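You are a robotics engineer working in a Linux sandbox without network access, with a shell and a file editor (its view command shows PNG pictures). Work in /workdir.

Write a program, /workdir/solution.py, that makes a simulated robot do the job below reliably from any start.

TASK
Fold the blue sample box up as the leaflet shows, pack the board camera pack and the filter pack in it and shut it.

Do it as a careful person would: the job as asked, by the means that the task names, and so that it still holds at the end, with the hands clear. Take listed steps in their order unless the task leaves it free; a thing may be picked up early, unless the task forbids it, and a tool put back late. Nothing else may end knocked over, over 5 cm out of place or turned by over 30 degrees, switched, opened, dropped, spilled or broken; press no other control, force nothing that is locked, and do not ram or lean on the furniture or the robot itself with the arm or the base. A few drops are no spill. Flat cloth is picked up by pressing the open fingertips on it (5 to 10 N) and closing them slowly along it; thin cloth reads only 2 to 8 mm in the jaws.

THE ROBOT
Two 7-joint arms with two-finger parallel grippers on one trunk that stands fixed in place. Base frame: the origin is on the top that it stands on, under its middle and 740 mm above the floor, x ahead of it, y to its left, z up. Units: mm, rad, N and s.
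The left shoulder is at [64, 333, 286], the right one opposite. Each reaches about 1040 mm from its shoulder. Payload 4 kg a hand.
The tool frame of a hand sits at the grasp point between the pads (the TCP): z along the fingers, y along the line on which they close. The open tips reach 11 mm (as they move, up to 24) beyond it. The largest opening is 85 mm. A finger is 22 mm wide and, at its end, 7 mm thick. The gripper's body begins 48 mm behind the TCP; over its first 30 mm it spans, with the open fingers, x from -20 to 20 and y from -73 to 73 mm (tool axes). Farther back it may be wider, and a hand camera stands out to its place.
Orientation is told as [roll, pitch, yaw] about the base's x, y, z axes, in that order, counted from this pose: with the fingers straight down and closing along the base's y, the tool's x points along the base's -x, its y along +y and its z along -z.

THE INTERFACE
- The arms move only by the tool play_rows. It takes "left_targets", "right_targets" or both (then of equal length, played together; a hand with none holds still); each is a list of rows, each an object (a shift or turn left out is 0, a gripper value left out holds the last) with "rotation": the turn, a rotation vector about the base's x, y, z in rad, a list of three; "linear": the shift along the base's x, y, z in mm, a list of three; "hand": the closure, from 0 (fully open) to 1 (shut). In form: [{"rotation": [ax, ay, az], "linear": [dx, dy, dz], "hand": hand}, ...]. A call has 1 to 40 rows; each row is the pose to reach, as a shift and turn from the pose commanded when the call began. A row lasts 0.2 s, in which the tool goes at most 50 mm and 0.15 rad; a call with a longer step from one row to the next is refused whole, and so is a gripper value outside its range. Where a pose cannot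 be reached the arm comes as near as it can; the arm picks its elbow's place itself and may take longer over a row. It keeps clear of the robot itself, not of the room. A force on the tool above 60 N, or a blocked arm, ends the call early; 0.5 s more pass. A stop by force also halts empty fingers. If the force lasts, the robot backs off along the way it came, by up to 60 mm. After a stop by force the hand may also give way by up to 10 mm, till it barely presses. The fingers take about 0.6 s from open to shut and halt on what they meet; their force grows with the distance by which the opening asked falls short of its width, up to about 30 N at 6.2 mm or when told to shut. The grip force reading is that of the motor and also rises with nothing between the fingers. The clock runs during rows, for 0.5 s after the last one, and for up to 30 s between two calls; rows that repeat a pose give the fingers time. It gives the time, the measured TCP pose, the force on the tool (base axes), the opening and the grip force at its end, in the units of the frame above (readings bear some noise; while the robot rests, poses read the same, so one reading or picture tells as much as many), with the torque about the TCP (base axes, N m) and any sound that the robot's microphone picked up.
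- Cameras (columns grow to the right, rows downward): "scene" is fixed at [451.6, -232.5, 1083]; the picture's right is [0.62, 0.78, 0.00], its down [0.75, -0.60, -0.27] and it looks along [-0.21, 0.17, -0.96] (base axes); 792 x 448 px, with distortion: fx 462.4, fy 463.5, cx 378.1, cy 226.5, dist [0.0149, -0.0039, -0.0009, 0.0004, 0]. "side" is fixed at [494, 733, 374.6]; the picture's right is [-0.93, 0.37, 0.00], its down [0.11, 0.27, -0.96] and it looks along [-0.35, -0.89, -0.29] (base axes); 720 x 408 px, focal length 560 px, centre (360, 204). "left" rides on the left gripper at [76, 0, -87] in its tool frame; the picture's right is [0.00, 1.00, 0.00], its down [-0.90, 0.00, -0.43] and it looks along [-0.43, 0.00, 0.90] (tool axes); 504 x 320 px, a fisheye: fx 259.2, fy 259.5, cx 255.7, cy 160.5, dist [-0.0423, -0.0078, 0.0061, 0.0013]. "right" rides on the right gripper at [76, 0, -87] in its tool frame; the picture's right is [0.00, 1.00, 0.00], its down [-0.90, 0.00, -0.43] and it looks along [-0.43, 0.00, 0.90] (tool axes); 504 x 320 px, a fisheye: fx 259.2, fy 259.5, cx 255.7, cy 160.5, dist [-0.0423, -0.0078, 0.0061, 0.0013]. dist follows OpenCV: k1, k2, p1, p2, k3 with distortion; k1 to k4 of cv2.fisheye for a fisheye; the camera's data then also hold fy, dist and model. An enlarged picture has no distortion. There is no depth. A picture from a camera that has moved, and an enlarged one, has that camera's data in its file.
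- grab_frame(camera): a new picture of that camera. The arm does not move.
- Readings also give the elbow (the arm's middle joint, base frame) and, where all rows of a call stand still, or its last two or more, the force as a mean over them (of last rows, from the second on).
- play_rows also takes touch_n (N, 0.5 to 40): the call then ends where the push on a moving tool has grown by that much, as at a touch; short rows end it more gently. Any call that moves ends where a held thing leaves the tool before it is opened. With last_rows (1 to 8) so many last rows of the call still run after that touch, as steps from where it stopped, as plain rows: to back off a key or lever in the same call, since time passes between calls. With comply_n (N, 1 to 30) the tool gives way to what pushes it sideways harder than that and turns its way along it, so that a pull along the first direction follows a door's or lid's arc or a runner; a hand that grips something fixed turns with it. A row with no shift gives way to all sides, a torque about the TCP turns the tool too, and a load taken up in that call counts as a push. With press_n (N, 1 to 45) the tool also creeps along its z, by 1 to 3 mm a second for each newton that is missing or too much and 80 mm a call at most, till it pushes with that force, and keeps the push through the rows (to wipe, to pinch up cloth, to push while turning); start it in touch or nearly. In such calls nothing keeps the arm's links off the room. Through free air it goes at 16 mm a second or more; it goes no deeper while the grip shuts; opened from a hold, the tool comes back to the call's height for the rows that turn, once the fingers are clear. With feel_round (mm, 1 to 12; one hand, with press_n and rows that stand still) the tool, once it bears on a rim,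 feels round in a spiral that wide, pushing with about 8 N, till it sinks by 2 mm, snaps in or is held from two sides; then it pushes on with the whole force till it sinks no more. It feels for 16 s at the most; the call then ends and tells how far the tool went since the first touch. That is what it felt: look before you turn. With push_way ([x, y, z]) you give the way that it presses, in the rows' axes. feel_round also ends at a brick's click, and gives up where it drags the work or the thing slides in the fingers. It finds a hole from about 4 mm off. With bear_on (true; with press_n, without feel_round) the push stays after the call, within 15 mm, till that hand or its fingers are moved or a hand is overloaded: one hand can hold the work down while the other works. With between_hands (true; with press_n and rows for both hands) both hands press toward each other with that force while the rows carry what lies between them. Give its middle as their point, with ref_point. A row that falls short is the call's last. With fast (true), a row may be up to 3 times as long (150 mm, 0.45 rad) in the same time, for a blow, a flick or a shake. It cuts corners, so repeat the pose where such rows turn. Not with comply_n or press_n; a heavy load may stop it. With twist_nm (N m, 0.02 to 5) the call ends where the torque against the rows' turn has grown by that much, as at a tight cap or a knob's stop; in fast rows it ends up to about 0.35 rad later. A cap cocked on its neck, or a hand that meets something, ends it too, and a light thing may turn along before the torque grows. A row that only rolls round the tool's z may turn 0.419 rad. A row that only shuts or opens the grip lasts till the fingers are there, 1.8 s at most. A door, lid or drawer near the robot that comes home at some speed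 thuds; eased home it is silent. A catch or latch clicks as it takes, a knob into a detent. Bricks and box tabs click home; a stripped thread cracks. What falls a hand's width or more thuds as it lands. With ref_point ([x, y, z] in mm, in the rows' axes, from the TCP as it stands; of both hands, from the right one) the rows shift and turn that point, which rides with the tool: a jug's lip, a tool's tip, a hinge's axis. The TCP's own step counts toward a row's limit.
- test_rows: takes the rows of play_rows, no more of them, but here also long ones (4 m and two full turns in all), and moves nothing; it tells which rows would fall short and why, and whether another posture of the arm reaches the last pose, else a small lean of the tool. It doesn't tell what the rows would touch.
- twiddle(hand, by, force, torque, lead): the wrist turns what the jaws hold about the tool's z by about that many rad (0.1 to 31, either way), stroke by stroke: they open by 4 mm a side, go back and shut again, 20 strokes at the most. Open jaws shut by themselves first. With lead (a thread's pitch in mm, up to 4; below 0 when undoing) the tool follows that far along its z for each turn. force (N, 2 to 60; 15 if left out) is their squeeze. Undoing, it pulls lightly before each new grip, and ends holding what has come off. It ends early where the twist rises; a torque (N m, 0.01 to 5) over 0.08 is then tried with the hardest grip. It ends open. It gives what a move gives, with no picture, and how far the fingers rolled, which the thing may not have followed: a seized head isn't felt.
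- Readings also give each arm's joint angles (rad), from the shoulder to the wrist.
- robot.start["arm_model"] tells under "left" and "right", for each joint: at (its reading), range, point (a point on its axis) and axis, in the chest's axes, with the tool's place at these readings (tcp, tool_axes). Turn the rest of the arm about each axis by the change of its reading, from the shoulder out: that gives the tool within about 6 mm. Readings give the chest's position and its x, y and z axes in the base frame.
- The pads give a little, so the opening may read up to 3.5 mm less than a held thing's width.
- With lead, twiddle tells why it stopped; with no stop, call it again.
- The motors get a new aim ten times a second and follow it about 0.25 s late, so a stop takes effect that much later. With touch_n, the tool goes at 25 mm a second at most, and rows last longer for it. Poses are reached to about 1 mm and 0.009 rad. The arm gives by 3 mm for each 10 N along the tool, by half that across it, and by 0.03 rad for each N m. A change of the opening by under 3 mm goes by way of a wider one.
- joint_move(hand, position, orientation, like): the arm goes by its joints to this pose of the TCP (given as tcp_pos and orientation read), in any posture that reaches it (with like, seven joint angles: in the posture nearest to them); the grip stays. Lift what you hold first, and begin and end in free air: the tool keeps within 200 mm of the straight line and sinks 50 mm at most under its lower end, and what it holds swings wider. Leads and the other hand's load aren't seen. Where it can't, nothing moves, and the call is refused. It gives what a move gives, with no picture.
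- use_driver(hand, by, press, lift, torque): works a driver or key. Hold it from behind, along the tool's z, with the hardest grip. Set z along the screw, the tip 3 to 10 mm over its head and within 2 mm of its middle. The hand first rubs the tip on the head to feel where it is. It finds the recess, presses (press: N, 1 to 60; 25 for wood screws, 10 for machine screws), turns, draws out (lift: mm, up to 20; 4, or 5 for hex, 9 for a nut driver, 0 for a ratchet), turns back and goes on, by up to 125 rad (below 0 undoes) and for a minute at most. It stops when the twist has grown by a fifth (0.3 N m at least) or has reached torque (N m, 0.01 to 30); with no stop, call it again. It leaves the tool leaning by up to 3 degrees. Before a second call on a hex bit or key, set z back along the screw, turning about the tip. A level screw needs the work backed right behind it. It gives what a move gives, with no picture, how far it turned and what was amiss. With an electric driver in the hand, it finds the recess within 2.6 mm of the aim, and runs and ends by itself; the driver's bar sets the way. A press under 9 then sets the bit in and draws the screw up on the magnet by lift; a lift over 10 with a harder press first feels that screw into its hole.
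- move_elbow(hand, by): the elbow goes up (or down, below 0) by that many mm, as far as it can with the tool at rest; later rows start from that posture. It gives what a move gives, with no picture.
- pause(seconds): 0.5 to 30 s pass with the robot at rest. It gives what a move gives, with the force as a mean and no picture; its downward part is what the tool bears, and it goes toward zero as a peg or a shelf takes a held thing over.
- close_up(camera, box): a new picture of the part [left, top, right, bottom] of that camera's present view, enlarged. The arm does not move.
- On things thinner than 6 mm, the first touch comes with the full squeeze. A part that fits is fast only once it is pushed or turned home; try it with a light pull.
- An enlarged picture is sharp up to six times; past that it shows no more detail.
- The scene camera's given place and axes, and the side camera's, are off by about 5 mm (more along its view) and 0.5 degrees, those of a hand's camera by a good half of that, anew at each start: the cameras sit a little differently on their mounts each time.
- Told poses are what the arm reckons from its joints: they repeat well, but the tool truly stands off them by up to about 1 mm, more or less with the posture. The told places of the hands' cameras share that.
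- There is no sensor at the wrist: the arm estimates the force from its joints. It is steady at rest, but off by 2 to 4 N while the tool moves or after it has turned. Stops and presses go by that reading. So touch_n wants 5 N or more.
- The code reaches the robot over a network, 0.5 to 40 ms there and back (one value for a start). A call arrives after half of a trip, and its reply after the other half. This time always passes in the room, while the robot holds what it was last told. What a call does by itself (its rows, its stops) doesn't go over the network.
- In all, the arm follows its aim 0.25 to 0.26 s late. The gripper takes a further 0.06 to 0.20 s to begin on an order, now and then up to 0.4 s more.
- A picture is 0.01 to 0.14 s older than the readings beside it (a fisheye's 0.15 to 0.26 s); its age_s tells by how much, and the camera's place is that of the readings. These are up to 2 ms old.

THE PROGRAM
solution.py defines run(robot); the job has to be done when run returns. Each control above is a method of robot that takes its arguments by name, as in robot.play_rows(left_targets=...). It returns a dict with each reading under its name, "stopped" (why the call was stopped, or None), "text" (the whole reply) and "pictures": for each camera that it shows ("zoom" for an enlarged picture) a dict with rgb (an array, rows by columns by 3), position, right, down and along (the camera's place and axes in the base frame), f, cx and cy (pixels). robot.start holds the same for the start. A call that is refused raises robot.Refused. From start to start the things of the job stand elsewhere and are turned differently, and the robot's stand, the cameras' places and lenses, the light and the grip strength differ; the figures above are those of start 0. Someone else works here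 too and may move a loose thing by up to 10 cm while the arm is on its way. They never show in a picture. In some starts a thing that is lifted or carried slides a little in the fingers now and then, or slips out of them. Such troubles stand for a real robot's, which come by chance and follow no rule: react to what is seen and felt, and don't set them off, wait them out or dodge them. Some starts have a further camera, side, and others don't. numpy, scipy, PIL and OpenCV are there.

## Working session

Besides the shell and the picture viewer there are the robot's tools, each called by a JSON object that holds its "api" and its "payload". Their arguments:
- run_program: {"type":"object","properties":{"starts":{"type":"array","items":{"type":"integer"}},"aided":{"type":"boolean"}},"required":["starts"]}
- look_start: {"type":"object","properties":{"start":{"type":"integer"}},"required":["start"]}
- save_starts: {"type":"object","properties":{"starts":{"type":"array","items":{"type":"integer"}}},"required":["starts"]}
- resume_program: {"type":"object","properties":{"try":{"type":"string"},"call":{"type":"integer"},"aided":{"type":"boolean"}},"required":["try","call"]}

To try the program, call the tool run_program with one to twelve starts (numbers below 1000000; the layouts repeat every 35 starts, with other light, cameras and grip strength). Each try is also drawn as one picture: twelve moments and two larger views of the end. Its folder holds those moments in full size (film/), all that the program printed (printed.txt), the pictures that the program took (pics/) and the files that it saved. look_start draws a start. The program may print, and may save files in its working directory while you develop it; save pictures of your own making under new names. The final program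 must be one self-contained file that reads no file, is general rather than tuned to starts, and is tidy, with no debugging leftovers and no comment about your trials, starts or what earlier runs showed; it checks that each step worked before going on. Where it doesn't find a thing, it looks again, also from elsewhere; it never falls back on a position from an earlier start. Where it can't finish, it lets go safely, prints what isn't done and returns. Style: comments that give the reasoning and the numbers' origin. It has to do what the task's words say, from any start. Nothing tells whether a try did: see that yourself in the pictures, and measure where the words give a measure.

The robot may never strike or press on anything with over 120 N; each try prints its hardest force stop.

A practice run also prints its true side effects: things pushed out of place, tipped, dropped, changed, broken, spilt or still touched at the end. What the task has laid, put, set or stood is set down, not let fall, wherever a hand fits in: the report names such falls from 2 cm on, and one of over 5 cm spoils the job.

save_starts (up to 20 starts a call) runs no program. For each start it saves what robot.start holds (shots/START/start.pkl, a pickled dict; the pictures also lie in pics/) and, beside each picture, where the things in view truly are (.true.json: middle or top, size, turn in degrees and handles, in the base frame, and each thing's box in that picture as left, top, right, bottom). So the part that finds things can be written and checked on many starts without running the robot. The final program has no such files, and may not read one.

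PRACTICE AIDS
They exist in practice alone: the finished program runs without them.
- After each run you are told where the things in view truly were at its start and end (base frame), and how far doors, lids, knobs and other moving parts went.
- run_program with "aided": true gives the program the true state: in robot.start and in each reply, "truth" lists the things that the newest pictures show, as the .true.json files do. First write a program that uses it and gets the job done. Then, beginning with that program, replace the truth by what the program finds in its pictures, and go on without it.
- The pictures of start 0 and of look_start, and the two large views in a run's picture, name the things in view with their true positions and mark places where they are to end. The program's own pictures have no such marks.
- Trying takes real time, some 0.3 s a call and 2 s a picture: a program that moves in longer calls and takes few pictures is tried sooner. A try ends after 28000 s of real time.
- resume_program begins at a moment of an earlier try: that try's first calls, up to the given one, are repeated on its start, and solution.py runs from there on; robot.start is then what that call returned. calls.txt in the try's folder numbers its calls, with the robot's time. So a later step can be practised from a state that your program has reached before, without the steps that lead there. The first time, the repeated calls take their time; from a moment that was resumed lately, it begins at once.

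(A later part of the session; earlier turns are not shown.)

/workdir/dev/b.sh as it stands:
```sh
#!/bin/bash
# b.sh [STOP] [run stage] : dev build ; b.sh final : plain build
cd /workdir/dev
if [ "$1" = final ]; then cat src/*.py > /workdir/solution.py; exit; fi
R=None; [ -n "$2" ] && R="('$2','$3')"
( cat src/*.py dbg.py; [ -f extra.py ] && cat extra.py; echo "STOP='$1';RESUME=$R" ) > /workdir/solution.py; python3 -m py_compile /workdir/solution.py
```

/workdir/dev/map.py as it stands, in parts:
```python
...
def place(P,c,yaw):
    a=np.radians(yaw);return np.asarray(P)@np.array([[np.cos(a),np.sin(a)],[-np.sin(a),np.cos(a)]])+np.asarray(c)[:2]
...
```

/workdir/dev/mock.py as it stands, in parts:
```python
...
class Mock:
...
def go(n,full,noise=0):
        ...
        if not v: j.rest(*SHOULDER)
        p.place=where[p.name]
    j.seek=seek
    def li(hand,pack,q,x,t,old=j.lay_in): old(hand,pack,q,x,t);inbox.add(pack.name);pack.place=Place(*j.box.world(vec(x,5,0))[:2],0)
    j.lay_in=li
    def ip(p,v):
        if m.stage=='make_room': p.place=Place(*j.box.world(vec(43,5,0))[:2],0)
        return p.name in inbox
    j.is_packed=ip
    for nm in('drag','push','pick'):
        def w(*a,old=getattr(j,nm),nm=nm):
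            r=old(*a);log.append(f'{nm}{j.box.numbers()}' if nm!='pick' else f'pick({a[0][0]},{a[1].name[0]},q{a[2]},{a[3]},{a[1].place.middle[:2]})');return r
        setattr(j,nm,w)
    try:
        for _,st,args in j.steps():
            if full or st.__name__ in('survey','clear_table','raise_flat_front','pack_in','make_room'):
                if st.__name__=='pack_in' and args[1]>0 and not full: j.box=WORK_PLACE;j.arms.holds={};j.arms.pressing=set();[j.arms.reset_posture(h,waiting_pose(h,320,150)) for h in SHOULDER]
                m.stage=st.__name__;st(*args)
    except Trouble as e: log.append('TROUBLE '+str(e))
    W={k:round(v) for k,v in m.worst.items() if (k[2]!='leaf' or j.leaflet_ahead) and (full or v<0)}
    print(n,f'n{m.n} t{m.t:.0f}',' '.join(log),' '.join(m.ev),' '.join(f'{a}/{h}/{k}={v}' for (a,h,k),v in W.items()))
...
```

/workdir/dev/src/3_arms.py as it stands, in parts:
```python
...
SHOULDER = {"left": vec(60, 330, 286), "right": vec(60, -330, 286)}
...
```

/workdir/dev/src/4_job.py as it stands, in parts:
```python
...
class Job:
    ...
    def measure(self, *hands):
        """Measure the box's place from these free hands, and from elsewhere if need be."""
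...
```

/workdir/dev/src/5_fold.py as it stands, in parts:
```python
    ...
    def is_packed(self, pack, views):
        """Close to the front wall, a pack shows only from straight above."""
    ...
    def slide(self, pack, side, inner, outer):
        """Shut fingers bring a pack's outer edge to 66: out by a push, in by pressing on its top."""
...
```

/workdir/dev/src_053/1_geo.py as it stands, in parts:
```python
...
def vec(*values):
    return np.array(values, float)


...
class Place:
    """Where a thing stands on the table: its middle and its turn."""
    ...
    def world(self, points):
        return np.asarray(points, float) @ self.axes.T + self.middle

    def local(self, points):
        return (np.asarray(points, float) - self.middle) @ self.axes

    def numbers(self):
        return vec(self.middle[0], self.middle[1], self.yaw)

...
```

```bash
cd /workdir/dev; cat > extra.py <<'E'
_sv=Job.survey
def _s(j):
    _sv(j);j.first=j.box.numbers()
_s.__name__='survey';Job.survey=_s
_li=Job.lay_in
def _l(j,pack,x,tilt):
    if pack is j.packs[0] and np.linalg.norm(j.first[:2]-(255,-78))<8:
        _li(j,pack,-32,12);j.is_packed(pack,j.measure(*SHOULDER));x=-j.box.local(pack.place.middle)[0];j.slide(pack,-1,x-24,x+24-12)
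    else: _li(j,pack,x,tilt)
Job.lay_in=_l
E
./b.sh; python3 - <<'E'
s=open('mock.py').read()
s=s.replace("def li(hand,pack,q,x,t,old=j.lay_in): old(hand,pack,q,x,t);","def li(pack,x,t,old=j.lay_in): old(pack,x,t);")
s=s.replace("""        if m.stage=='make_room': p.place=Place(*j.box.world(vec(43,5,0))[:2],0)
""","").replace("    j.is_packed=ip\n","    j.is_packed=ip\n    def sl(p,side,a,b,old=j.slide): old(p,side,a,b);p.place=Place(*j.box.world(vec(42*side,5,0))[:2],0)\n    j.slide=sl\n").replace("args[1]>0","args[0] is j.packs[0]")
open('mock.py','w').write(s)
E
timeout 500 python3 mock.py "[13,32]" full | cut -c1-900
```

```text
13 n284 t588 pick(l,f,q2,20,[208. 199.]) drag[210.   0.  85.] pick(r,b,q0,30,[  60. -530.]) pick(r,b,q0,20,[ 245. -470.]) pick(l,f,q2,20,[245. 372.]) JMr@survey JMl@survey e e e e e raise_front/l/HH=3 hold/r/HH=6 crease_back/r/q7=1 crease_back/r/spin=6 crease_back/l/q7=0 crease_back/l/spin=-4 stand_front_wall/l/spin=6 stand_back_wall/l/spin=4 stand_back_wall/l/q7=2 stand_back_wall/l/mast=5 nudge_back_wall/r/q2=6 nudge_back_wall/l/q2=6 pick/r/q2=0 fold_wing/l/q2=5 fold_wing/r/q2=4 crease_tuck/r/q2=3 crease_tuck/r/q7=5 press_rim/l/wd=2 shut_lid/l/wd=3
32 n284 t581 pick(r,b,q2,40,[ 208. -333.]) pick(l,f,q2,20,[ 81. 159.]) drag[210.   0. 104.] pick(r,b,q2,20,[ 245. -372.]) pick(l,f,q2,20,[245. 372.]) JMr@survey JMl@survey e e e e e e raise_front/l/HH=3 hold/r/HH=6 crease_back/r/spin=6 crease_back/r/q7=6 crease_back/l/spin=-4 stand_front_wall/l/spin=6 stand_back_wall/l/spin=4 stand_back_wall/l/q7=3 stand_back_wall/l/mast=5 nudge_back_wall/r/q2=6 nudge_back_wall/l/q2=6 fold_wing/l/q2=4 fold_wing/r/q2=5 crease_tuck/r/q2=3 crease_tuck/r/q7=7 press_rim/l/wd=2 steer_tuck/r/q7=8 shut_lid/l/wd=3
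```

```bash
cd /workdir/dev; ls; cat b.sh; cat extra.py; wc -l src/*.py ../solution.py
```

```text
a.png
b.png
b.sh
cam.py
dbg.py
dr.py
e1.py
e10.py
e11.py
e12.py
e13.py
e14.py
e15.py
e16.py
e17.py
e18.py
e19.py
e2.py
e20.py
e21.py
e22.py
e3.py
e4.py
e5.py
e6.py
e7.py
e8.py
e9.py
ed.py
extra.py
fa.py
geo.py
ik.py
lib0.py
lv.py
m0.png
m0.txt
m1.png
m1.txt
m2.png
map.py
mock.py
model.py
mont.py
ov.py
p.sh
q.sh
run.sh
s.sh
src
src_040
src_042
src_053
steps.py
sw.py
t.sh
t1.py
t2.py
t3.py
t4.py
t5.py
t6.py
t7.py
tv.py
wg.py
wg2.py
wg3.py
x1.py
x2.py
x3.py
x4.py
x5.py
x6.py
x60.py
x7.py
x8.py
x9.py
x_head.py
xb.sh
z.py
#!/bin/bash
# b.sh [STOP] [run stage] : dev build ; b.sh final : plain build
cd /workdir/dev
if [ "$1" = final ]; then cat src/*.py > /workdir/solution.py; exit; fi
R=None; [ -n "$2" ] && R="('$2','$3')"
( cat src/*.py dbg.py; [ -f extra.py ] && cat extra.py; echo "STOP='$1';RESUME=$R" ) > /workdir/solution.py; python3 -m py_compile /workdir/solution.py
_sv=Job.survey
def _s(j):
    _sv(j);j.first=j.box.numbers()
_s.__name__='survey';Job.survey=_s
_li=Job.lay_in
def _l(j,pack,x,tilt):
    if pack is j.packs[0] and np.linalg.norm(j.first[:2]-(255,-78))<8:
        _li(j,pack,-32,12);j.is_packed(pack,j.measure(*SHOULDER));x=-j.box.local(pack.place.middle)[0];j.slide(pack,-1,x-24,x+24-12)
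    else: _li(j,pack,x,tilt)
Job.lay_in=_l
   210 src/1_geo.py
   249 src/2_see.py
   278 src/3_arms.py
   567 src/4_job.py
   585 src/5_fold.py
  1970 ../solution.py
  3859 total
```

{"api": "run_program", "payload": {"starts": [20,27,28,30,32,2,6,7,9,13,3,16], "aided": true}}

```text
start 20: the program ran to its end; ended at 738 s after 351 calls; force stops 0; side effects: none; picture: runs/056_start20/film.png
truly, at the start (base frame, mm): blue sample box middle [244.0, 33.0, 2.0], turned 76.0 degrees; board camera pack middle [133.0, -228.0, 10.0], turned -66.0 degrees; blue sample box inside top [240.0, 34.0, 3.0], turned 76.0 degrees; filter pack middle [157.0, 261.0, 9.0], turned -94.0 degrees; blue sample box right inner wall middle [290.0, 213.0, 2.0], turned to 0.0 degrees (shut 90.0, open 0.0); blue sample box right front ear middle [352.0, 118.0, 2.0], turned to -0.0 degrees (shut 90.0, open 0.0); blue sample box right wall top middle [282.0, 181.0, 2.0], turned to 0.0 degrees (shut 90.0, open 0.0); blue sample box right outer wall middle [274.0, 148.0, 2.0], turned to -0.0 degrees (shut 90.0, open 0.0); blue sample box left front ear middle [298.0, -93.0, 2.0], turned to -0.0 degrees (shut 90.0, open 0.0); blue sample box front wall middle [326.0, 12.0, 2.0], turned to 0.0 degrees (shut 90.0, open 0.0); blue sample box left outer wall middle [215.0, -82.0, 2.0], turned to -0.0 degrees (shut 90.0, open 0.0); blue sample box right back ear middle [191.0, 159.0, 2.0], turned to 0.0 degrees (shut 90.0, open 0.0); blue sample box left wall top middle [206.0, -115.0, 2.0], turned to 0.0 degrees (shut 90.0, open 0.0); blue sample box left inner wall middle [198.0, -147.0, 2.0], turned to 0.0 degrees (shut 90.0, open 0.0); blue sample box left back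 ear middle [137.0, -52.0, 2.0], turned to 0.0 degrees (shut 90.0, open 0.0); blue sample box back wall middle [162.0, 54.0, 2.0], turned to -0.0 degrees (shut 90.0, open 0.0)
truly, at the end (base frame, mm): blue sample box middle [267.0, 39.0, 2.0], turned 90.0 degrees; board camera pack middle [261.0, 82.0, 13.0], turned -177.0 degrees; blue sample box inside top [263.0, 39.0, 3.0], turned 90.0 degrees; filter pack middle [261.0, 9.0, 12.0], turned 0.0 degrees; blue sample box right wall top middle [267.0, 124.0, 63.0], turned to 90.8 degrees (shut 90.0, open 0.0); blue sample box right front ear middle [298.0, 124.0, 31.0], turned to 89.5 degrees (shut 90.0, open 0.0); blue sample box right outer wall middle [267.0, 127.0, 32.0], turned to 89.5 degrees (shut 90.0, open 0.0); blue sample box right inner wall middle [267.0, 120.0, 32.0], turned to 88.5 degrees (shut 90.0, open 0.0); blue sample box right lid wing middle [266.0, 114.0, 38.0], turned to 94.9 degrees (shut 90.0, open 0.0); blue sample box right back ear middle [237.0, 124.0, 30.0], turned to 89.5 degrees (shut 90.0, open 0.0); blue sample box left wall top middle [268.0, -46.0, 62.0], turned to 91.8 degrees (shut 90.0, open 0.0); blue sample box lid middle [267.0, 39.0, 60.0], turned to 91.3 degrees (shut 90.0, open 0.0); blue sample box left front ear middle [299.0, -46.0, 31.0], turned to 89.5 degrees (shut 90.0, open 0.0); blue sample box left outer wall middle [268.0, -50.0, 32.0], turned to 89.6 degrees (shut 90.0, open 0.0); blue sample box front wall middle [322.0, 39.0, 32.0], turned to 89.1 degrees (shut 90.0, open 0.0); blue sample box tuck flap middle [319.0, 39.0, 31.0], turned to 88.3 degrees (shut 90.0, open 0.0)
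truly, parts that move: blue sample box right inner wall turns from 90 (shut) to 0 (open) degrees: 0 at the start, 0 to 109.5 on the way, 88.5 at the end; blue sample box right front ear turns from 90 (shut) to 0 (open) degrees: -0 at the start, -19.4 to 147.8 on the way, 89.5 at the end; blue sample box right wall top turns from 90 (shut) to 0 (open) degrees: 0 at the start, 0 to 93.8 on the way, 90.8 at the end; blue sample box right outer wall turns from 90 (shut) to 0 (open) degrees: -0 at the start, -0.3 to 90.4 on the way, 89.5 at the end; blue sample box left front ear turns from 90 (shut) to 0 (open) degrees: -0 at the start, -19.4 to 147.2 on the way, 89.5 at the end; blue sample box front wall turns from 90 (shut) to 0 (open) degrees: 0 at the start, -8.7 to 145.2 on the way, 89.1 at the end; blue sample box left outer wall turns from 90 (shut) to 0 (open) degrees: -0 at the start, -1 to 90.4 on the way, 89.6 at the end; blue sample box right back ear turns from 90 (shut) to 0 (open) degrees: 0 at the start, -39.6 to 143.2 on the way, 89.5 at the end

start 27: the program ran to its end; ended at 728 s after 344 calls; force stops 0; side effects: none; picture: runs/056_start27/film.png
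truly, at the start (base frame, mm): blue sample box middle [191.0, -70.0, 2.0], turned 104.0 degrees; board camera pack middle [258.0, -422.0, 10.0], turned 14.0 degrees; blue sample box inside top [187.0, -71.0, 3.0], turned 104.0 degrees; filter pack middle [74.0, 195.0, 9.0], turned -122.0 degrees; blue sample box front wall middle [273.0, -49.0, 2.0], turned to 0.0 degrees (shut 90.0, open 0.0); blue sample box right front ear middle [245.0, 56.0, 2.0], turned to -0.0 degrees (shut 90.0, open 0.0); blue sample box left front ear middle [298.0, -155.0, 2.0], turned to -0.0 degrees (shut 90.0, open 0.0); blue sample box right outer wall middle [162.0, 45.0, 2.0], turned to -0.0 degrees (shut 90.0, open 0.0); blue sample box right wall top middle [153.0, 78.0, 2.0], turned to 0.0 degrees (shut 90.0, open 0.0); blue sample box left outer wall middle [220.0, -185.0, 2.0], turned to -0.0 degrees (shut 90.0, open 0.0); blue sample box right inner wall middle [145.0, 110.0, 2.0], turned to 0.0 degrees (shut 90.0, open 0.0); blue sample box left wall top middle [229.0, -218.0, 2.0], turned to 0.0 degrees (shut 90.0, open 0.0); blue sample box back wall middle [109.0, -91.0, 2.0], turned to -0.0 degrees (shut 90.0, open 0.0); blue sample box left inner wall middle [237.0, -250.0, 2.0], turned to 0.0 degrees (shut 90.0, open 0.0); blue sample box right back ear middle [84.0, 15.0, 2.0], turned to 0.0 degrees (shut 90.0, open 0.0); blue sample box left back ear middle [137.0, -196.0, 2.0], turned to 0.0 degrees (shut 90.0, open 0.0)
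truly, at the end (base frame, mm): blue sample box middle [267.0, 39.0, 2.0], turned 90.0 degrees; board camera pack middle [260.0, 81.0, 13.0], turned 2.0 degrees; blue sample box inside top [263.0, 39.0, 3.0], turned 90.0 degrees; filter pack middle [262.0, 9.0, 12.0], turned 0.0 degrees; blue sample box right wall top middle [267.0, 124.0, 62.0], turned to 91.1 degrees (shut 90.0, open 0.0); blue sample box right front ear middle [297.0, 124.0, 31.0], turned to 89.5 degrees (shut 90.0, open 0.0); blue sample box right outer wall middle [267.0, 128.0, 32.0], turned to 89.5 degrees (shut 90.0, open 0.0); blue sample box right inner wall middle [267.0, 121.0, 32.0], turned to 88.2 degrees (shut 90.0, open 0.0); blue sample box right lid wing middle [266.0, 115.0, 38.0], turned to 94.0 degrees (shut 90.0, open 0.0); blue sample box right back ear middle [237.0, 124.0, 30.0], turned to 89.5 degrees (shut 90.0, open 0.0); blue sample box left wall top middle [268.0, -46.0, 62.0], turned to 92.5 degrees (shut 90.0, open 0.0); blue sample box lid middle [267.0, 39.0, 60.0], turned to 91.1 degrees (shut 90.0, open 0.0); blue sample box left front ear middle [298.0, -46.0, 31.0], turned to 89.5 degrees (shut 90.0, open 0.0); blue sample box left outer wall middle [268.0, -49.0, 32.0], turned to 89.6 degrees (shut 90.0, open 0.0); blue sample box front wall middle [322.0, 40.0, 32.0], turned to 89.1 degrees (shut 90.0, open 0.0); blue sample box tuck flap middle [319.0, 39.0, 31.0], turned to 88.5 degrees (shut 90.0, open 0.0)
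truly, parts that move: blue sample box front wall turns from 90 (shut) to 0 (open) degrees: 0 at the start, -11.1 to 147.5 on the way, 89.1 at the end; blue sample box right front ear turns from 90 (shut) to 0 (open) degrees: -0 at the start, -25.7 to 148.4 on the way, 89.5 at the end; blue sample box left front ear turns from 90 (shut) to 0 (open) degrees: -0 at the start, -25.7 to 149.4 on the way, 89.5 at the end; blue sample box right outer wall turns from 90 (shut) to 0 (open) degrees: -0 at the start, -1.3 to 90.4 on the way, 89.5 at the end; blue sample box right wall top turns from 90 (shut) to 0 (open) degrees: 0 at the start, 0 to 98.6 on the way, 91.1 at the end; blue sample box left outer wall turns from 90 (shut) to 0 (open) degrees: -0 at the start, -1.8 to 90.4 on the way, 89.6 at the end; blue sample box right inner wall turns from 90 (shut) to 0 (open) degrees: 0 at the start, 0 to 109.4 on the way, 88.2 at the end; blue sample box left wall top turns from 90 (shut) to 0 (open) degrees: 0 at the start, -0.2 to 98.9 on the way, 92.5 at the end

start 28: the program ran to its end; ended at 705 s after 331 calls; force stops 0; side effects: none; picture: runs/056_start28/film.png
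truly, at the start (base frame, mm): blue sample box middle [253.0, -43.0, 2.0], turned 74.0 degrees; board camera pack middle [234.0, -480.0, 10.0], turned -102.0 degrees; blue sample box inside top [249.0, -42.0, 3.0], turned 74.0 degrees; filter pack middle [191.0, 235.0, 9.0], turned 107.0 degrees; blue sample box left front ear middle [303.0, -171.0, 2.0], turned to -0.0 degrees (shut 90.0, open 0.0); blue sample box right front ear middle [363.0, 38.0, 2.0], turned to -0.0 degrees (shut 90.0, open 0.0); blue sample box left inner wall middle [202.0, -222.0, 2.0], turned to 0.0 degrees (shut 90.0, open 0.0); blue sample box left wall top middle [211.0, -190.0, 2.0], turned to 0.0 degrees (shut 90.0, open 0.0); blue sample box left outer wall middle [220.0, -158.0, 2.0], turned to -0.0 degrees (shut 90.0, open 0.0); blue sample box front wall middle [334.0, -67.0, 2.0], turned to 0.0 degrees (shut 90.0, open 0.0); blue sample box right inner wall middle [304.0, 136.0, 2.0], turned to 0.0 degrees (shut 90.0, open 0.0); blue sample box right wall top middle [295.0, 104.0, 2.0], turned to 0.0 degrees (shut 90.0, open 0.0); blue sample box right outer wall middle [286.0, 71.0, 2.0], turned to -0.0 degrees (shut 90.0, open 0.0); blue sample box left back ear middle [143.0, -125.0, 2.0], turned to 0.0 degrees (shut 90.0, open 0.0)
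truly, at the end (base frame, mm): blue sample box middle [266.0, 40.0, 2.0], turned 90.0 degrees; board camera pack middle [258.0, 81.0, 13.0], turned 5.0 degrees; blue sample box inside top [262.0, 40.0, 3.0], turned 90.0 degrees; filter pack middle [261.0, 10.0, 12.0], turned -180.0 degrees; blue sample box right wall top middle [266.0, 125.0, 63.0], turned to 89.5 degrees (shut 90.0, open 0.0); blue sample box right front ear middle [296.0, 125.0, 31.0], turned to 89.5 degrees (shut 90.0, open 0.0); blue sample box right outer wall middle [266.0, 128.0, 32.0], turned to 89.5 degrees (shut 90.0, open 0.0); blue sample box right inner wall middle [266.0, 121.0, 33.0], turned to 89.8 degrees (shut 90.0, open 0.0); blue sample box right lid wing middle [265.0, 115.0, 38.0], turned to 92.9 degrees (shut 90.0, open 0.0); blue sample box right back ear middle [236.0, 125.0, 30.0], turned to 89.5 degrees (shut 90.0, open 0.0); blue sample box left wall top middle [266.0, -46.0, 63.0], turned to 90.1 degrees (shut 90.0, open 0.0); blue sample box lid middle [265.0, 40.0, 60.0], turned to 91.3 degrees (shut 90.0, open 0.0); blue sample box left front ear middle [296.0, -46.0, 31.0], turned to 89.5 degrees (shut 90.0, open 0.0); blue sample box front wall middle [320.0, 40.0, 32.0], turned to 89.1 degrees (shut 90.0, open 0.0); blue sample box left outer wall middle [266.0, -49.0, 32.0], turned to 89.5 degrees (shut 90.0, open 0.0); blue sample box tuck flap middle [317.0, 40.0, 31.0], turned to 88.3 degrees (shut 90.0, open 0.0)
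truly, parts that move: blue sample box left front ear turns from 90 (shut) to 0 (open) degrees: -0 at the start, -24.3 to 148.6 on the way, 89.5 at the end; blue sample box right front ear turns from 90 (shut) to 0 (open) degrees: -0 at the start, -24.3 to 147.7 on the way, 89.5 at the end; blue sample box left inner wall turns from 90 (shut) to 0 (open) degrees: 0 at the start, 0 to 109 on the way, 89.3 at the end; blue sample box left wall top turns from 90 (shut) to 0 (open) degrees: 0 at the start, -0.3 to 98.6 on the way, 90.1 at the end; blue sample box left outer wall turns from 90 (shut) to 0 (open) degrees: -0 at the start, -1.1 to 90.4 on the way, 89.5 at the end; blue sample box front wall turns from 90 (shut) to 0 (open) degrees: 0 at the start, -8.9 to 147.1 on the way, 89.1 at the end; blue sample box right inner wall turns from 90 (shut) to 0 (open) degrees: 0 at the start, 0 to 109.6 on the way, 89.8 at the end; blue sample box right wall top turns from 90 (shut) to 0 (open) degrees: 0 at the start, 0 to 93.5 on the way, 89.5 at the end

start 30: the program ran to its end; ended at 786 s after 375 calls; force stops 0; side effects: none; picture: runs/056_start30/film.png
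truly, at the start (base frame, mm): blue sample box middle [202.0, -113.0, 2.0], turned 113.0 degrees; board camera pack middle [190.0, -424.0, 10.0], turned 71.0 degrees; blue sample box inside top [198.0, -114.0, 3.0], turned 113.0 degrees; filter pack middle [55.0, 127.0, 9.0], turned 103.0 degrees; blue sample box front wall middle [280.0, -80.0, 2.0], turned to 0.0 degrees (shut 90.0, open 0.0); blue sample box left front ear middle [321.0, -181.0, 2.0], turned to -0.0 degrees (shut 90.0, open 0.0); blue sample box right front ear middle [236.0, 20.0, 2.0], turned to -0.0 degrees (shut 90.0, open 0.0); blue sample box left outer wall middle [248.0, -222.0, 2.0], turned to -0.0 degrees (shut 90.0, open 0.0); blue sample box right outer wall middle [156.0, -3.0, 2.0], turned to -0.0 degrees (shut 90.0, open 0.0); blue sample box left wall top middle [261.0, -254.0, 2.0], turned to 0.0 degrees (shut 90.0, open 0.0); blue sample box right wall top middle [143.0, 28.0, 2.0], turned to 0.0 degrees (shut 90.0, open 0.0); blue sample box left inner wall middle [274.0, -284.0, 2.0], turned to 0.0 degrees (shut 90.0, open 0.0); blue sample box back wall middle [124.0, -146.0, 2.0], turned to -0.0 degrees (shut 90.0, open 0.0); blue sample box right inner wall middle [130.0, 59.0, 2.0], turned to 0.0 degrees (shut 90.0, open 0.0); blue sample box left back ear middle [168.0, -245.0, 2.0], turned to 0.0 degrees (shut 90.0, open 0.0); blue sample box right back ear middle [83.0, -45.0, 2.0], turned to 0.0 degrees (shut 90.0, open 0.0)
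truly, at the end (base frame, mm): blue sample box middle [267.0, 39.0, 2.0], turned 90.0 degrees; board camera pack middle [259.0, 82.0, 13.0], turned -176.0 degrees; blue sample box inside top [263.0, 39.0, 3.0], turned 90.0 degrees; filter pack middle [261.0, 11.0, 12.0], turned 0.0 degrees; blue sample box right wall top middle [267.0, 124.0, 63.0], turned to 86.4 degrees (shut 90.0, open 0.0); blue sample box right front ear middle [297.0, 124.0, 31.0], turned to 89.5 degrees (shut 90.0, open 0.0); blue sample box right outer wall middle [267.0, 128.0, 32.0], turned to 89.6 degrees (shut 90.0, open 0.0); blue sample box right inner wall middle [267.0, 121.0, 33.0], turned to 92.9 degrees (shut 90.0, open 0.0); blue sample box right lid wing middle [266.0, 116.0, 38.0], turned to 90.3 degrees (shut 90.0, open 0.0); blue sample box right back ear middle [237.0, 124.0, 30.0], turned to 89.5 degrees (shut 90.0, open 0.0); blue sample box left wall top middle [267.0, -46.0, 63.0], turned to 89.7 degrees (shut 90.0, open 0.0); blue sample box lid middle [267.0, 39.0, 60.0], turned to 91.3 degrees (shut 90.0, open 0.0); blue sample box left front ear middle [297.0, -46.0, 31.0], turned to 89.5 degrees (shut 90.0, open 0.0); blue sample box left outer wall middle [267.0, -49.0, 32.0], turned to 89.5 degrees (shut 90.0, open 0.0); blue sample box front wall middle [321.0, 39.0, 32.0], turned to 89.1 degrees (shut 90.0, open 0.0); blue sample box tuck flap middle [318.0, 39.0, 31.0], turned to 88.3 degrees (shut 90.0, open 0.0)
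truly, parts that move: blue sample box front wall turns from 90 (shut) to 0 (open) degrees: 0 at the start, -8.1 to 145.6 on the way, 89.1 at the end; blue sample box left front ear turns from 90 (shut) to 0 (open) degrees: -0 at the start, -20.2 to 148.5 on the way, 89.5 at the end; blue sample box right front ear turns from 90 (shut) to 0 (open) degrees: -0 at the start, -20.2 to 149.6 on the way, 89.5 at the end; blue sample box left outer wall turns from 90 (shut) to 0 (open) degrees: -0 at the start, -0.4 to 90.4 on the way, 89.5 at the end; blue sample box right outer wall turns from 90 (shut) to 0 (open) degrees: -0 at the start, -0.3 to 90.4 on the way, 89.6 at the end; blue sample box left wall top turns from 90 (shut) to 0 (open) degrees: 0 at the start, -0.2 to 95.6 on the way, 89.7 at the end; blue sample box right wall top turns from 90 (shut) to 0 (open) degrees: 0 at the start, -0.1 to 88.8 on the way, 86.4 at the end; blue sample box left inner wall turns from 90 (shut) to 0 (open) degrees: 0 at the start, -0.1 to 108.6 on the way, 89.6 at the end

start 32: the program ran to its end; ended at 748 s after 369 calls; force stops 0; side effects: none; picture: runs/056_start32/film.png
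truly, at the start (base frame, mm): blue sample box middle [251.0, -30.0, 2.0], turned 104.0 degrees; board camera pack middle [208.0, -333.0, 10.0], turned -120.0 degrees; blue sample box inside top [247.0, -31.0, 3.0], turned 104.0 degrees; filter pack middle [81.0, 159.0, 9.0], turned 98.0 degrees; blue sample box front wall middle [333.0, -10.0, 2.0], turned to 0.0 degrees (shut 90.0, open 0.0); blue sample box right front ear middle [307.0, 95.0, 2.0], turned to -0.0 degrees (shut 90.0, open 0.0); blue sample box left front ear middle [357.0, -116.0, 2.0], turned to -0.0 degrees (shut 90.0, open 0.0)
truly, at the end (base frame, mm): blue sample box middle [266.0, 39.0, 2.0], turned 90.0 degrees; board camera pack middle [260.0, 81.0, 13.0], turned -179.0 degrees; blue sample box inside top [262.0, 39.0, 3.0], turned 90.0 degrees; filter pack middle [260.0, 9.0, 12.0], turned 180.0 degrees; blue sample box right wall top middle [266.0, 124.0, 63.0], turned to 89.9 degrees (shut 90.0, open 0.0); blue sample box right front ear middle [297.0, 123.0, 31.0], turned to 89.5 degrees (shut 90.0, open 0.0); blue sample box right outer wall middle [266.0, 127.0, 32.0], turned to 89.5 degrees (shut 90.0, open 0.0); blue sample box right inner wall middle [266.0, 120.0, 33.0], turned to 89.4 degrees (shut 90.0, open 0.0); blue sample box right lid wing middle [265.0, 114.0, 38.0], turned to 93.5 degrees (shut 90.0, open 0.0); blue sample box right back ear middle [237.0, 124.0, 30.0], turned to 89.5 degrees (shut 90.0, open 0.0); blue sample box left wall top middle [265.0, -47.0, 62.0], turned to 91.6 degrees (shut 90.0, open 0.0); blue sample box left front ear middle [296.0, -47.0, 31.0], turned to 89.5 degrees (shut 90.0, open 0.0); blue sample box lid middle [265.0, 39.0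, 60.0], turned to 91.3 degrees (shut 90.0, open 0.0); blue sample box left outer wall middle [265.0, -50.0, 32.0], turned to 89.6 degrees (shut 90.0, open 0.0); blue sample box front wall middle [320.0, 38.0, 32.0], turned to 89.1 degrees (shut 90.0, open 0.0); blue sample box tuck flap middle [317.0, 38.0, 31.0], turned to 88.3 degrees (shut 90.0, open 0.0)
truly, parts that move: blue sample box front wall turns from 90 (shut) to 0 (open) degrees: 0 at the start, -9.1 to 144.9 on the way, 89.1 at the end; blue sample box right front ear turns from 90 (shut) to 0 (open) degrees: -0 at the start, -18.5 to 147.7 on the way, 89.5 at the end; blue sample box left front ear turns from 90 (shut) to 0 (open) degrees: -0 at the start, -18.5 to 150.1 on the way, 89.5 at the end; blue sample box left inner wall turns from 90 (shut) to 0 (open) degrees: 0 at the start, 0 to 108.6 on the way, 87.7 at the end; blue sample box left wall top turns from 90 (shut) to 0 (open) degrees: 0 at the start, -0.2 to 98.6 on the way, 91.6 at the end; blue sample box left outer wall turns from 90 (shut) to 0 (open) degrees: -0 at the start, -0.9 to 90.4 on the way, 89.6 at the end; blue sample box right inner wall turns from 90 (shut) to 0 (open) degrees: 0 at the start, 0 to 101.3 on the way, 89.4 at the end; blue sample box left back ear turns from 90 (shut) to 0 (open) degrees: 0 at the start, -45.5 to 143.7 on the way, 89.5 at the end

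start 2: the program ran to its end; ended at 1022 s after 515 calls; force stops 0; side effects: none; picture: runs/056_start2/film.png
truly, at the start (base frame, mm): blue sample box middle [41.0, 155.0, 2.0], turned -90.0 degrees; board camera pack middle [130.0, 540.0, 10.0], turned -53.0 degrees; blue sample box inside top [45.0, 155.0, 3.0], turned -90.0 degrees; filter pack middle [107.0, -147.0, 9.0], turned -130.0 degrees; leaflet middle [466.0, 82.0, 133.0], turned -95.0 degrees; blue sample box tuck flap middle [288.0, 155.0, 2.0], turned to -0.0 degrees (shut 90.0, open 0.0); blue sample box right lid wing middle [209.0, 56.0, 2.0], turned to 0.0 degrees (shut 90.0, open 0.0); blue sample box lid middle [209.0, 155.0, 2.0], turned to -0.0 degrees (shut 90.0, open 0.0); blue sample box right back ear middle [124.0, 46.0, 2.0], turned to 0.0 degrees (shut 90.0, open 0.0); blue sample box back wall middle [126.0, 155.0, 2.0], turned to -0.0 degrees (shut 90.0, open 0.0); blue sample box left lid wing middle [209.0, 254.0, 2.0], turned to 0.0 degrees (shut 90.0, open 0.0); blue sample box right wall top middle [41.0, 2.0, 2.0], turned to 0.0 degrees (shut 90.0, open 0.0); blue sample box right outer wall middle [41.0, 36.0, 2.0], turned to -0.0 degrees (shut 90.0, open 0.0); blue sample box right inner wall middle [41.0, -31.0, 2.0], turned to 0.0 degrees (shut 90.0, open 0.0); blue sample box left back ear middle [124.0, 264.0, 2.0], turned to 0.0 degrees (shut 90.0, open 0.0)
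truly, at the end (base frame, mm): blue sample box middle [265.0, 39.0, 2.0], turned 90.0 degrees; board camera pack middle [261.0, 81.0, 13.0], turned -177.0 degrees; blue sample box inside top [261.0, 39.0, 3.0], turned 90.0 degrees; filter pack middle [259.0, 8.0, 12.0], turned 180.0 degrees; blue sample box right wall top middle [265.0, 124.0, 62.0], turned to 91.5 degrees (shut 90.0, open 0.0); blue sample box right front ear middle [296.0, 124.0, 31.0], turned to 89.5 degrees (shut 90.0, open 0.0); blue sample box right outer wall middle [265.0, 128.0, 32.0], turned to 89.5 degrees (shut 90.0, open 0.0); blue sample box right inner wall middle [265.0, 121.0, 32.0], turned to 87.9 degrees (shut 90.0, open 0.0); blue sample box right lid wing middle [264.0, 115.0, 38.0], turned to 93.5 degrees (shut 90.0, open 0.0); blue sample box right back ear middle [235.0, 124.0, 30.0], turned to 89.5 degrees (shut 90.0, open 0.0); leaflet middle [467.0, 81.0, 133.0], turned -95.0 degrees; blue sample box left wall top middle [265.0, -46.0, 62.0], turned to 91.5 degrees (shut 90.0, open 0.0); blue sample box lid middle [265.0, 39.0, 60.0], turned to 91.5 degrees (shut 90.0, open 0.0); blue sample box left front ear middle [296.0, -46.0, 31.0], turned to 89.5 degrees (shut 90.0, open 0.0); blue sample box left outer wall middle [265.0, -49.0, 32.0], turned to 89.5 degrees (shut 90.0, open 0.0); blue sample box front wall middle [319.0, 39.0, 32.0], turned to 89.4 degrees (shut 90.0, open 0.0)
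truly, parts that move: blue sample box tuck flap turns from 90 (shut) to 0 (open) degrees: -0 at the start, -0 to 110.2 on the way, 88 at the end; blue sample box right lid wing turns from 90 (shut) to 0 (open) degrees: 0 at the start, -0.2 to 159.5 on the way, 93.5 at the end; blue sample box lid turns from 90 (shut) to 0 (open) degrees: -0 at the start, -2.8 to 91.5 on the way, 91.5 at the end; blue sample box right back ear turns from 90 (shut) to 0 (open) degrees: 0 at the start, -44.9 to 142.3 on the way, 89.5 at the end; blue sample box back wall turns from 90 (shut) to 0 (open) degrees: -0 at the start, -0 to 152.7 on the way, 86.8 at the end; blue sample box left lid wing turns from 90 (shut) to 0 (open) degrees: 0 at the start, -0.1 to 160.2 on the way, 94 at the end; blue sample box right wall top turns from 90 (shut) to 0 (open) degrees: 0 at the start, 0 to 94.6 on the way, 91.5 at the end; blue sample box right outer wall turns from 90 (shut) to 0 (open) degrees: -0 at the start, -0.2 to 90.4 on the way, 89.5 at the end

start 6: the program ran to its end; ended at 785 s after 384 calls; force stops 0; side effects: none; picture: runs/056_start6/film.png
truly, at the start (base frame, mm): blue sample box middle [192.0, 81.0, 2.0], turned 113.0 degrees; board camera pack middle [175.0, -230.0, 10.0], turned -21.0 degrees; blue sample box inside top [189.0, 79.0, 3.0], turned 113.0 degrees; filter pack middle [216.0, 314.0, 9.0], turned -22.0 degrees; blue sample box left front ear middle [312.0, 14.0, 2.0], turned to -0.0 degrees (shut 90.0, open 0.0); blue sample box left inner wall middle [266.0, -90.0, 2.0], turned to 0.0 degrees (shut 90.0, open 0.0); blue sample box left wall top middle [253.0, -60.0, 2.0], turned to 0.0 degrees (shut 90.0, open 0.0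); blue sample box left outer wall middle [239.0, -29.0, 2.0], turned to -0.0 degrees (shut 90.0, open 0.0); blue sample box right front ear middle [226.0, 213.0, 2.0], turned to -0.0 degrees (shut 90.0, open 0.0); blue sample box front wall middle [270.0, 114.0, 2.0], turned to 0.0 degrees (shut 90.0, open 0.0); blue sample box left back ear middle [159.0, -52.0, 2.0], turned to 0.0 degrees (shut 90.0, open 0.0); blue sample box right wall top middle [132.0, 221.0, 2.0], turned to 0.0 degrees (shut 90.0, open 0.0); blue sample box right outer wall middle [145.0, 190.0, 2.0], turned to -0.0 degrees (shut 90.0, open 0.0); blue sample box right inner wall middle [119.0, 251.0, 2.0], turned to 0.0 degrees (shut 90.0, open 0.0); blue sample box back wall middle [115.0, 47.0, 2.0], turned to -0.0 degrees (shut 90.0, open 0.0)
truly, at the end (base frame, mm): blue sample box middle [267.0, 38.0, 2.0], turned 90.0 degrees; board camera pack middle [261.0, 80.0, 13.0], turned 3.0 degrees; blue sample box inside top [263.0, 38.0, 3.0], turned 90.0 degrees; filter pack middle [261.0, 9.0, 12.0], turned 1.0 degrees; blue sample box right wall top middle [267.0, 124.0, 63.0], turned to 88.2 degrees (shut 90.0, open 0.0); blue sample box right front ear middle [298.0, 124.0, 31.0], turned to 89.5 degrees (shut 90.0, open 0.0); blue sample box right outer wall middle [267.0, 127.0, 32.0], turned to 89.5 degrees (shut 90.0, open 0.0); blue sample box right inner wall middle [267.0, 120.0, 33.0], turned to 91.2 degrees (shut 90.0, open 0.0); blue sample box right lid wing middle [266.0, 114.0, 38.0], turned to 92.8 degrees (shut 90.0, open 0.0); blue sample box right back ear middle [238.0, 124.0, 30.0], turned to 89.5 degrees (shut 90.0, open 0.0); blue sample box left wall top middle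 [267.0, -47.0, 62.0], turned to 91.4 degrees (shut 90.0, open 0.0); blue sample box lid middle [267.0, 38.0, 60.0], turned to 91.1 degrees (shut 90.0, open 0.0); blue sample box left front ear middle [298.0, -47.0, 31.0], turned to 89.5 degrees (shut 90.0, open 0.0); blue sample box left outer wall middle [267.0, -50.0, 32.0], turned to 89.6 degrees (shut 90.0, open 0.0); blue sample box front wall middle [322.0, 38.0, 32.0], turned to 89.1 degrees (shut 90.0, open 0.0); blue sample box tuck flap middle [318.0, 38.0, 31.0], turned to 88.5 degrees (shut 90.0, open 0.0)
truly, parts that move: blue sample box left front ear turns from 90 (shut) to 0 (open) degrees: -0 at the start, -20.9 to 149.1 on the way, 89.5 at the end; blue sample box left inner wall turns from 90 (shut) to 0 (open) degrees: 0 at the start, 0 to 108.9 on the way, 87.9 at the end; blue sample box left wall top turns from 90 (shut) to 0 (open) degrees: 0 at the start, -0.3 to 98.7 on the way, 91.4 at the end; blue sample box left outer wall turns from 90 (shut) to 0 (open) degrees: -0 at the start, -1 to 90.4 on the way, 89.6 at the end; blue sample box right front ear turns from 90 (shut) to 0 (open) degrees: -0 at the start, -20.9 to 148.9 on the way, 89.5 at the end; blue sample box front wall turns from 90 (shut) to 0 (open) degrees: 0 at the start, -8.6 to 145.8 on the way, 89.1 at the end; blue sample box left back ear turns from 90 (shut) to 0 (open) degrees: 0 at the start, -45 to 141 on the way, 89.5 at the end; blue sample box right wall top turns from 90 (shut) to 0 (open) degrees: 0 at the start, 0 to 93.7 on the way, 88.2 at the end

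start 7: the program ran to its end; ended at 729 s after 345 calls; force stops 0; side effects: none; picture: runs/056_start7/film.png
truly, at the start (base frame, mm): blue sample box middle [235.0, -133.0, 2.0], turned 77.0 degrees; board camera pack middle [159.0, -620.0, 10.0], turned 148.0 degrees; blue sample box inside top [231.0, -132.0, 3.0], turned 77.0 degrees; filter pack middle [151.0, 235.0, 9.0], turned -88.0 degrees; blue sample box right front ear middle [341.0, -46.0, 2.0], turned to -0.0 degrees (shut 90.0, open 0.0); blue sample box front wall middle [317.0, -152.0, 2.0], turned to 0.0 degrees (shut 90.0, open 0.0); blue sample box right wall top middle [270.0, 16.0, 2.0], turned to 0.0 degrees (shut 90.0, open 0.0); blue sample box right outer wall middle [262.0, -17.0, 2.0], turned to -0.0 degrees (shut 90.0, open 0.0); blue sample box right inner wall middle [277.0, 48.0, 2.0], turned to 0.0 degrees (shut 90.0, open 0.0); blue sample box left front ear middle [291.0, -258.0, 2.0], turned to -0.0 degrees (shut 90.0, open 0.0)
truly, at the end (base frame, mm): blue sample box middle [268.0, 37.0, 2.0], turned 89.0 degrees; board camera pack middle [262.0, 80.0, 13.0], turned -175.0 degrees; blue sample box inside top [264.0, 37.0, 3.0], turned 89.0 degrees; filter pack middle [263.0, 8.0, 12.0], turned -1.0 degrees; blue sample box right wall top middle [270.0, 122.0, 63.0], turned to 89.8 degrees (shut 90.0, open 0.0); blue sample box right front ear middle [300.0, 121.0, 31.0], turned to 89.5 degrees (shut 90.0, open 0.0); blue sample box right outer wall middle [270.0, 125.0, 32.0], turned to 89.5 degrees (shut 90.0, open 0.0); blue sample box right inner wall middle [270.0, 118.0, 33.0], turned to 89.5 degrees (shut 90.0, open 0.0); blue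 sample box right lid wing middle [267.0, 113.0, 38.0], turned to 92.3 degrees (shut 90.0, open 0.0); blue sample box right back ear middle [240.0, 122.0, 31.0], turned to 89.5 degrees (shut 90.0, open 0.0); blue sample box left wall top middle [267.0, -48.0, 62.0], turned to 91.9 degrees (shut 90.0, open 0.0); blue sample box left front ear middle [297.0, -49.0, 31.0], turned to 89.5 degrees (shut 90.0, open 0.0); blue sample box left outer wall middle [267.0, -52.0, 32.0], turned to 89.5 degrees (shut 90.0, open 0.0); blue sample box lid middle [267.0, 37.0, 60.0], turned to 92.7 degrees (shut 90.0, open 0.0); blue sample box left inner wall middle [267.0, -45.0, 32.0], turned to 87.4 degrees (shut 90.0, open 0.0); blue sample box front wall middle [322.0, 36.0, 32.0], turned to 89.6 degrees (shut 90.0, open 0.0)
truly, parts that move: blue sample box right front ear turns from 90 (shut) to 0 (open) degrees: -0 at the start, -18.4 to 148.4 on the way, 89.5 at the end; blue sample box front wall turns from 90 (shut) to 0 (open) degrees: 0 at the start, -8.7 to 144.8 on the way, 89.6 at the end; blue sample box right wall top turns from 90 (shut) to 0 (open) degrees: 0 at the start, 0 to 92.7 on the way, 89.8 at the end; blue sample box right outer wall turns from 90 (shut) to 0 (open) degrees: -0 at the start, -0.4 to 90.4 on the way, 89.5 at the end; blue sample box right inner wall turns from 90 (shut) to 0 (open) degrees: 0 at the start, 0 to 109.9 on the way, 89.5 at the end; blue sample box left front ear turns from 90 (shut) to 0 (open) degrees: -0 at the start, -18.4 to 148.9 on the way, 89.5 at the end; blue sample box left inner wall turns from 90 (shut) to 0 (open) degrees: 0 at the start, 0 to 108.5 on the way, 87.4 at the end; blue sample box left wall top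 turns from 90 (shut) to 0 (open) degrees: 0 at the start, -0.3 to 98 on the way, 91.9 at the end

start 9: the program ran to its end; ended at 740 s after 353 calls; force stops 0; side effects: none; picture: runs/056_start9/film.png
truly, at the start (base frame, mm): blue sample box middle [306.0, -145.0, 2.0], turned 93.0 degrees; board camera pack middle [205.0, -430.0, 10.0], turned 144.0 degrees; blue sample box inside top [302.0, -146.0, 3.0], turned 93.0 degrees; filter pack middle [268.0, 149.0, 9.0], turned -35.0 degrees; blue sample box right front ear middle [384.0, -33.0, 2.0], turned to -0.0 degrees (shut 90.0, open 0.0); blue sample box right outer wall middle [300.0, -27.0, 2.0], turned to -0.0 degrees (shut 90.0, open 0.0); blue sample box front wall middle [390.0, -142.0, 2.0], turned to 0.0 degrees (shut 90.0, open 0.0); blue sample box right wall top middle [299.0, 7.0, 2.0], turned to 0.0 degrees (shut 90.0, open 0.0); blue sample box right inner wall middle [297.0, 41.0, 2.0], turned to 0.0 degrees (shut 90.0, open 0.0); blue sample box right back ear middle [218.0, -41.0, 2.0], turned to 0.0 degrees (shut 90.0, open 0.0); blue sample box back wall middle [221.0, -149.0, 2.0], turned to -0.0 degrees (shut 90.0, open 0.0); blue sample box left front ear middle [394.0, -250.0, 2.0], turned to -0.0 degrees (shut 90.0, open 0.0); blue sample box left outer wall middle [311.0, -264.0, 2.0], turned to -0.0 degrees (shut 90.0, open 0.0); blue sample box right lid wing middle [134.0, -54.0, 2.0], turned to 0.0 degrees (shut 90.0, open 0.0); blue sample box left back ear middle [228.0, -258.0, 2.0], turned to 0.0 degrees (shut 90.0, open 0.0); blue sample box left wall top middle [313.0, -298.0, 2.0], turned to 0.0 degrees (shut 90.0, open 0.0)
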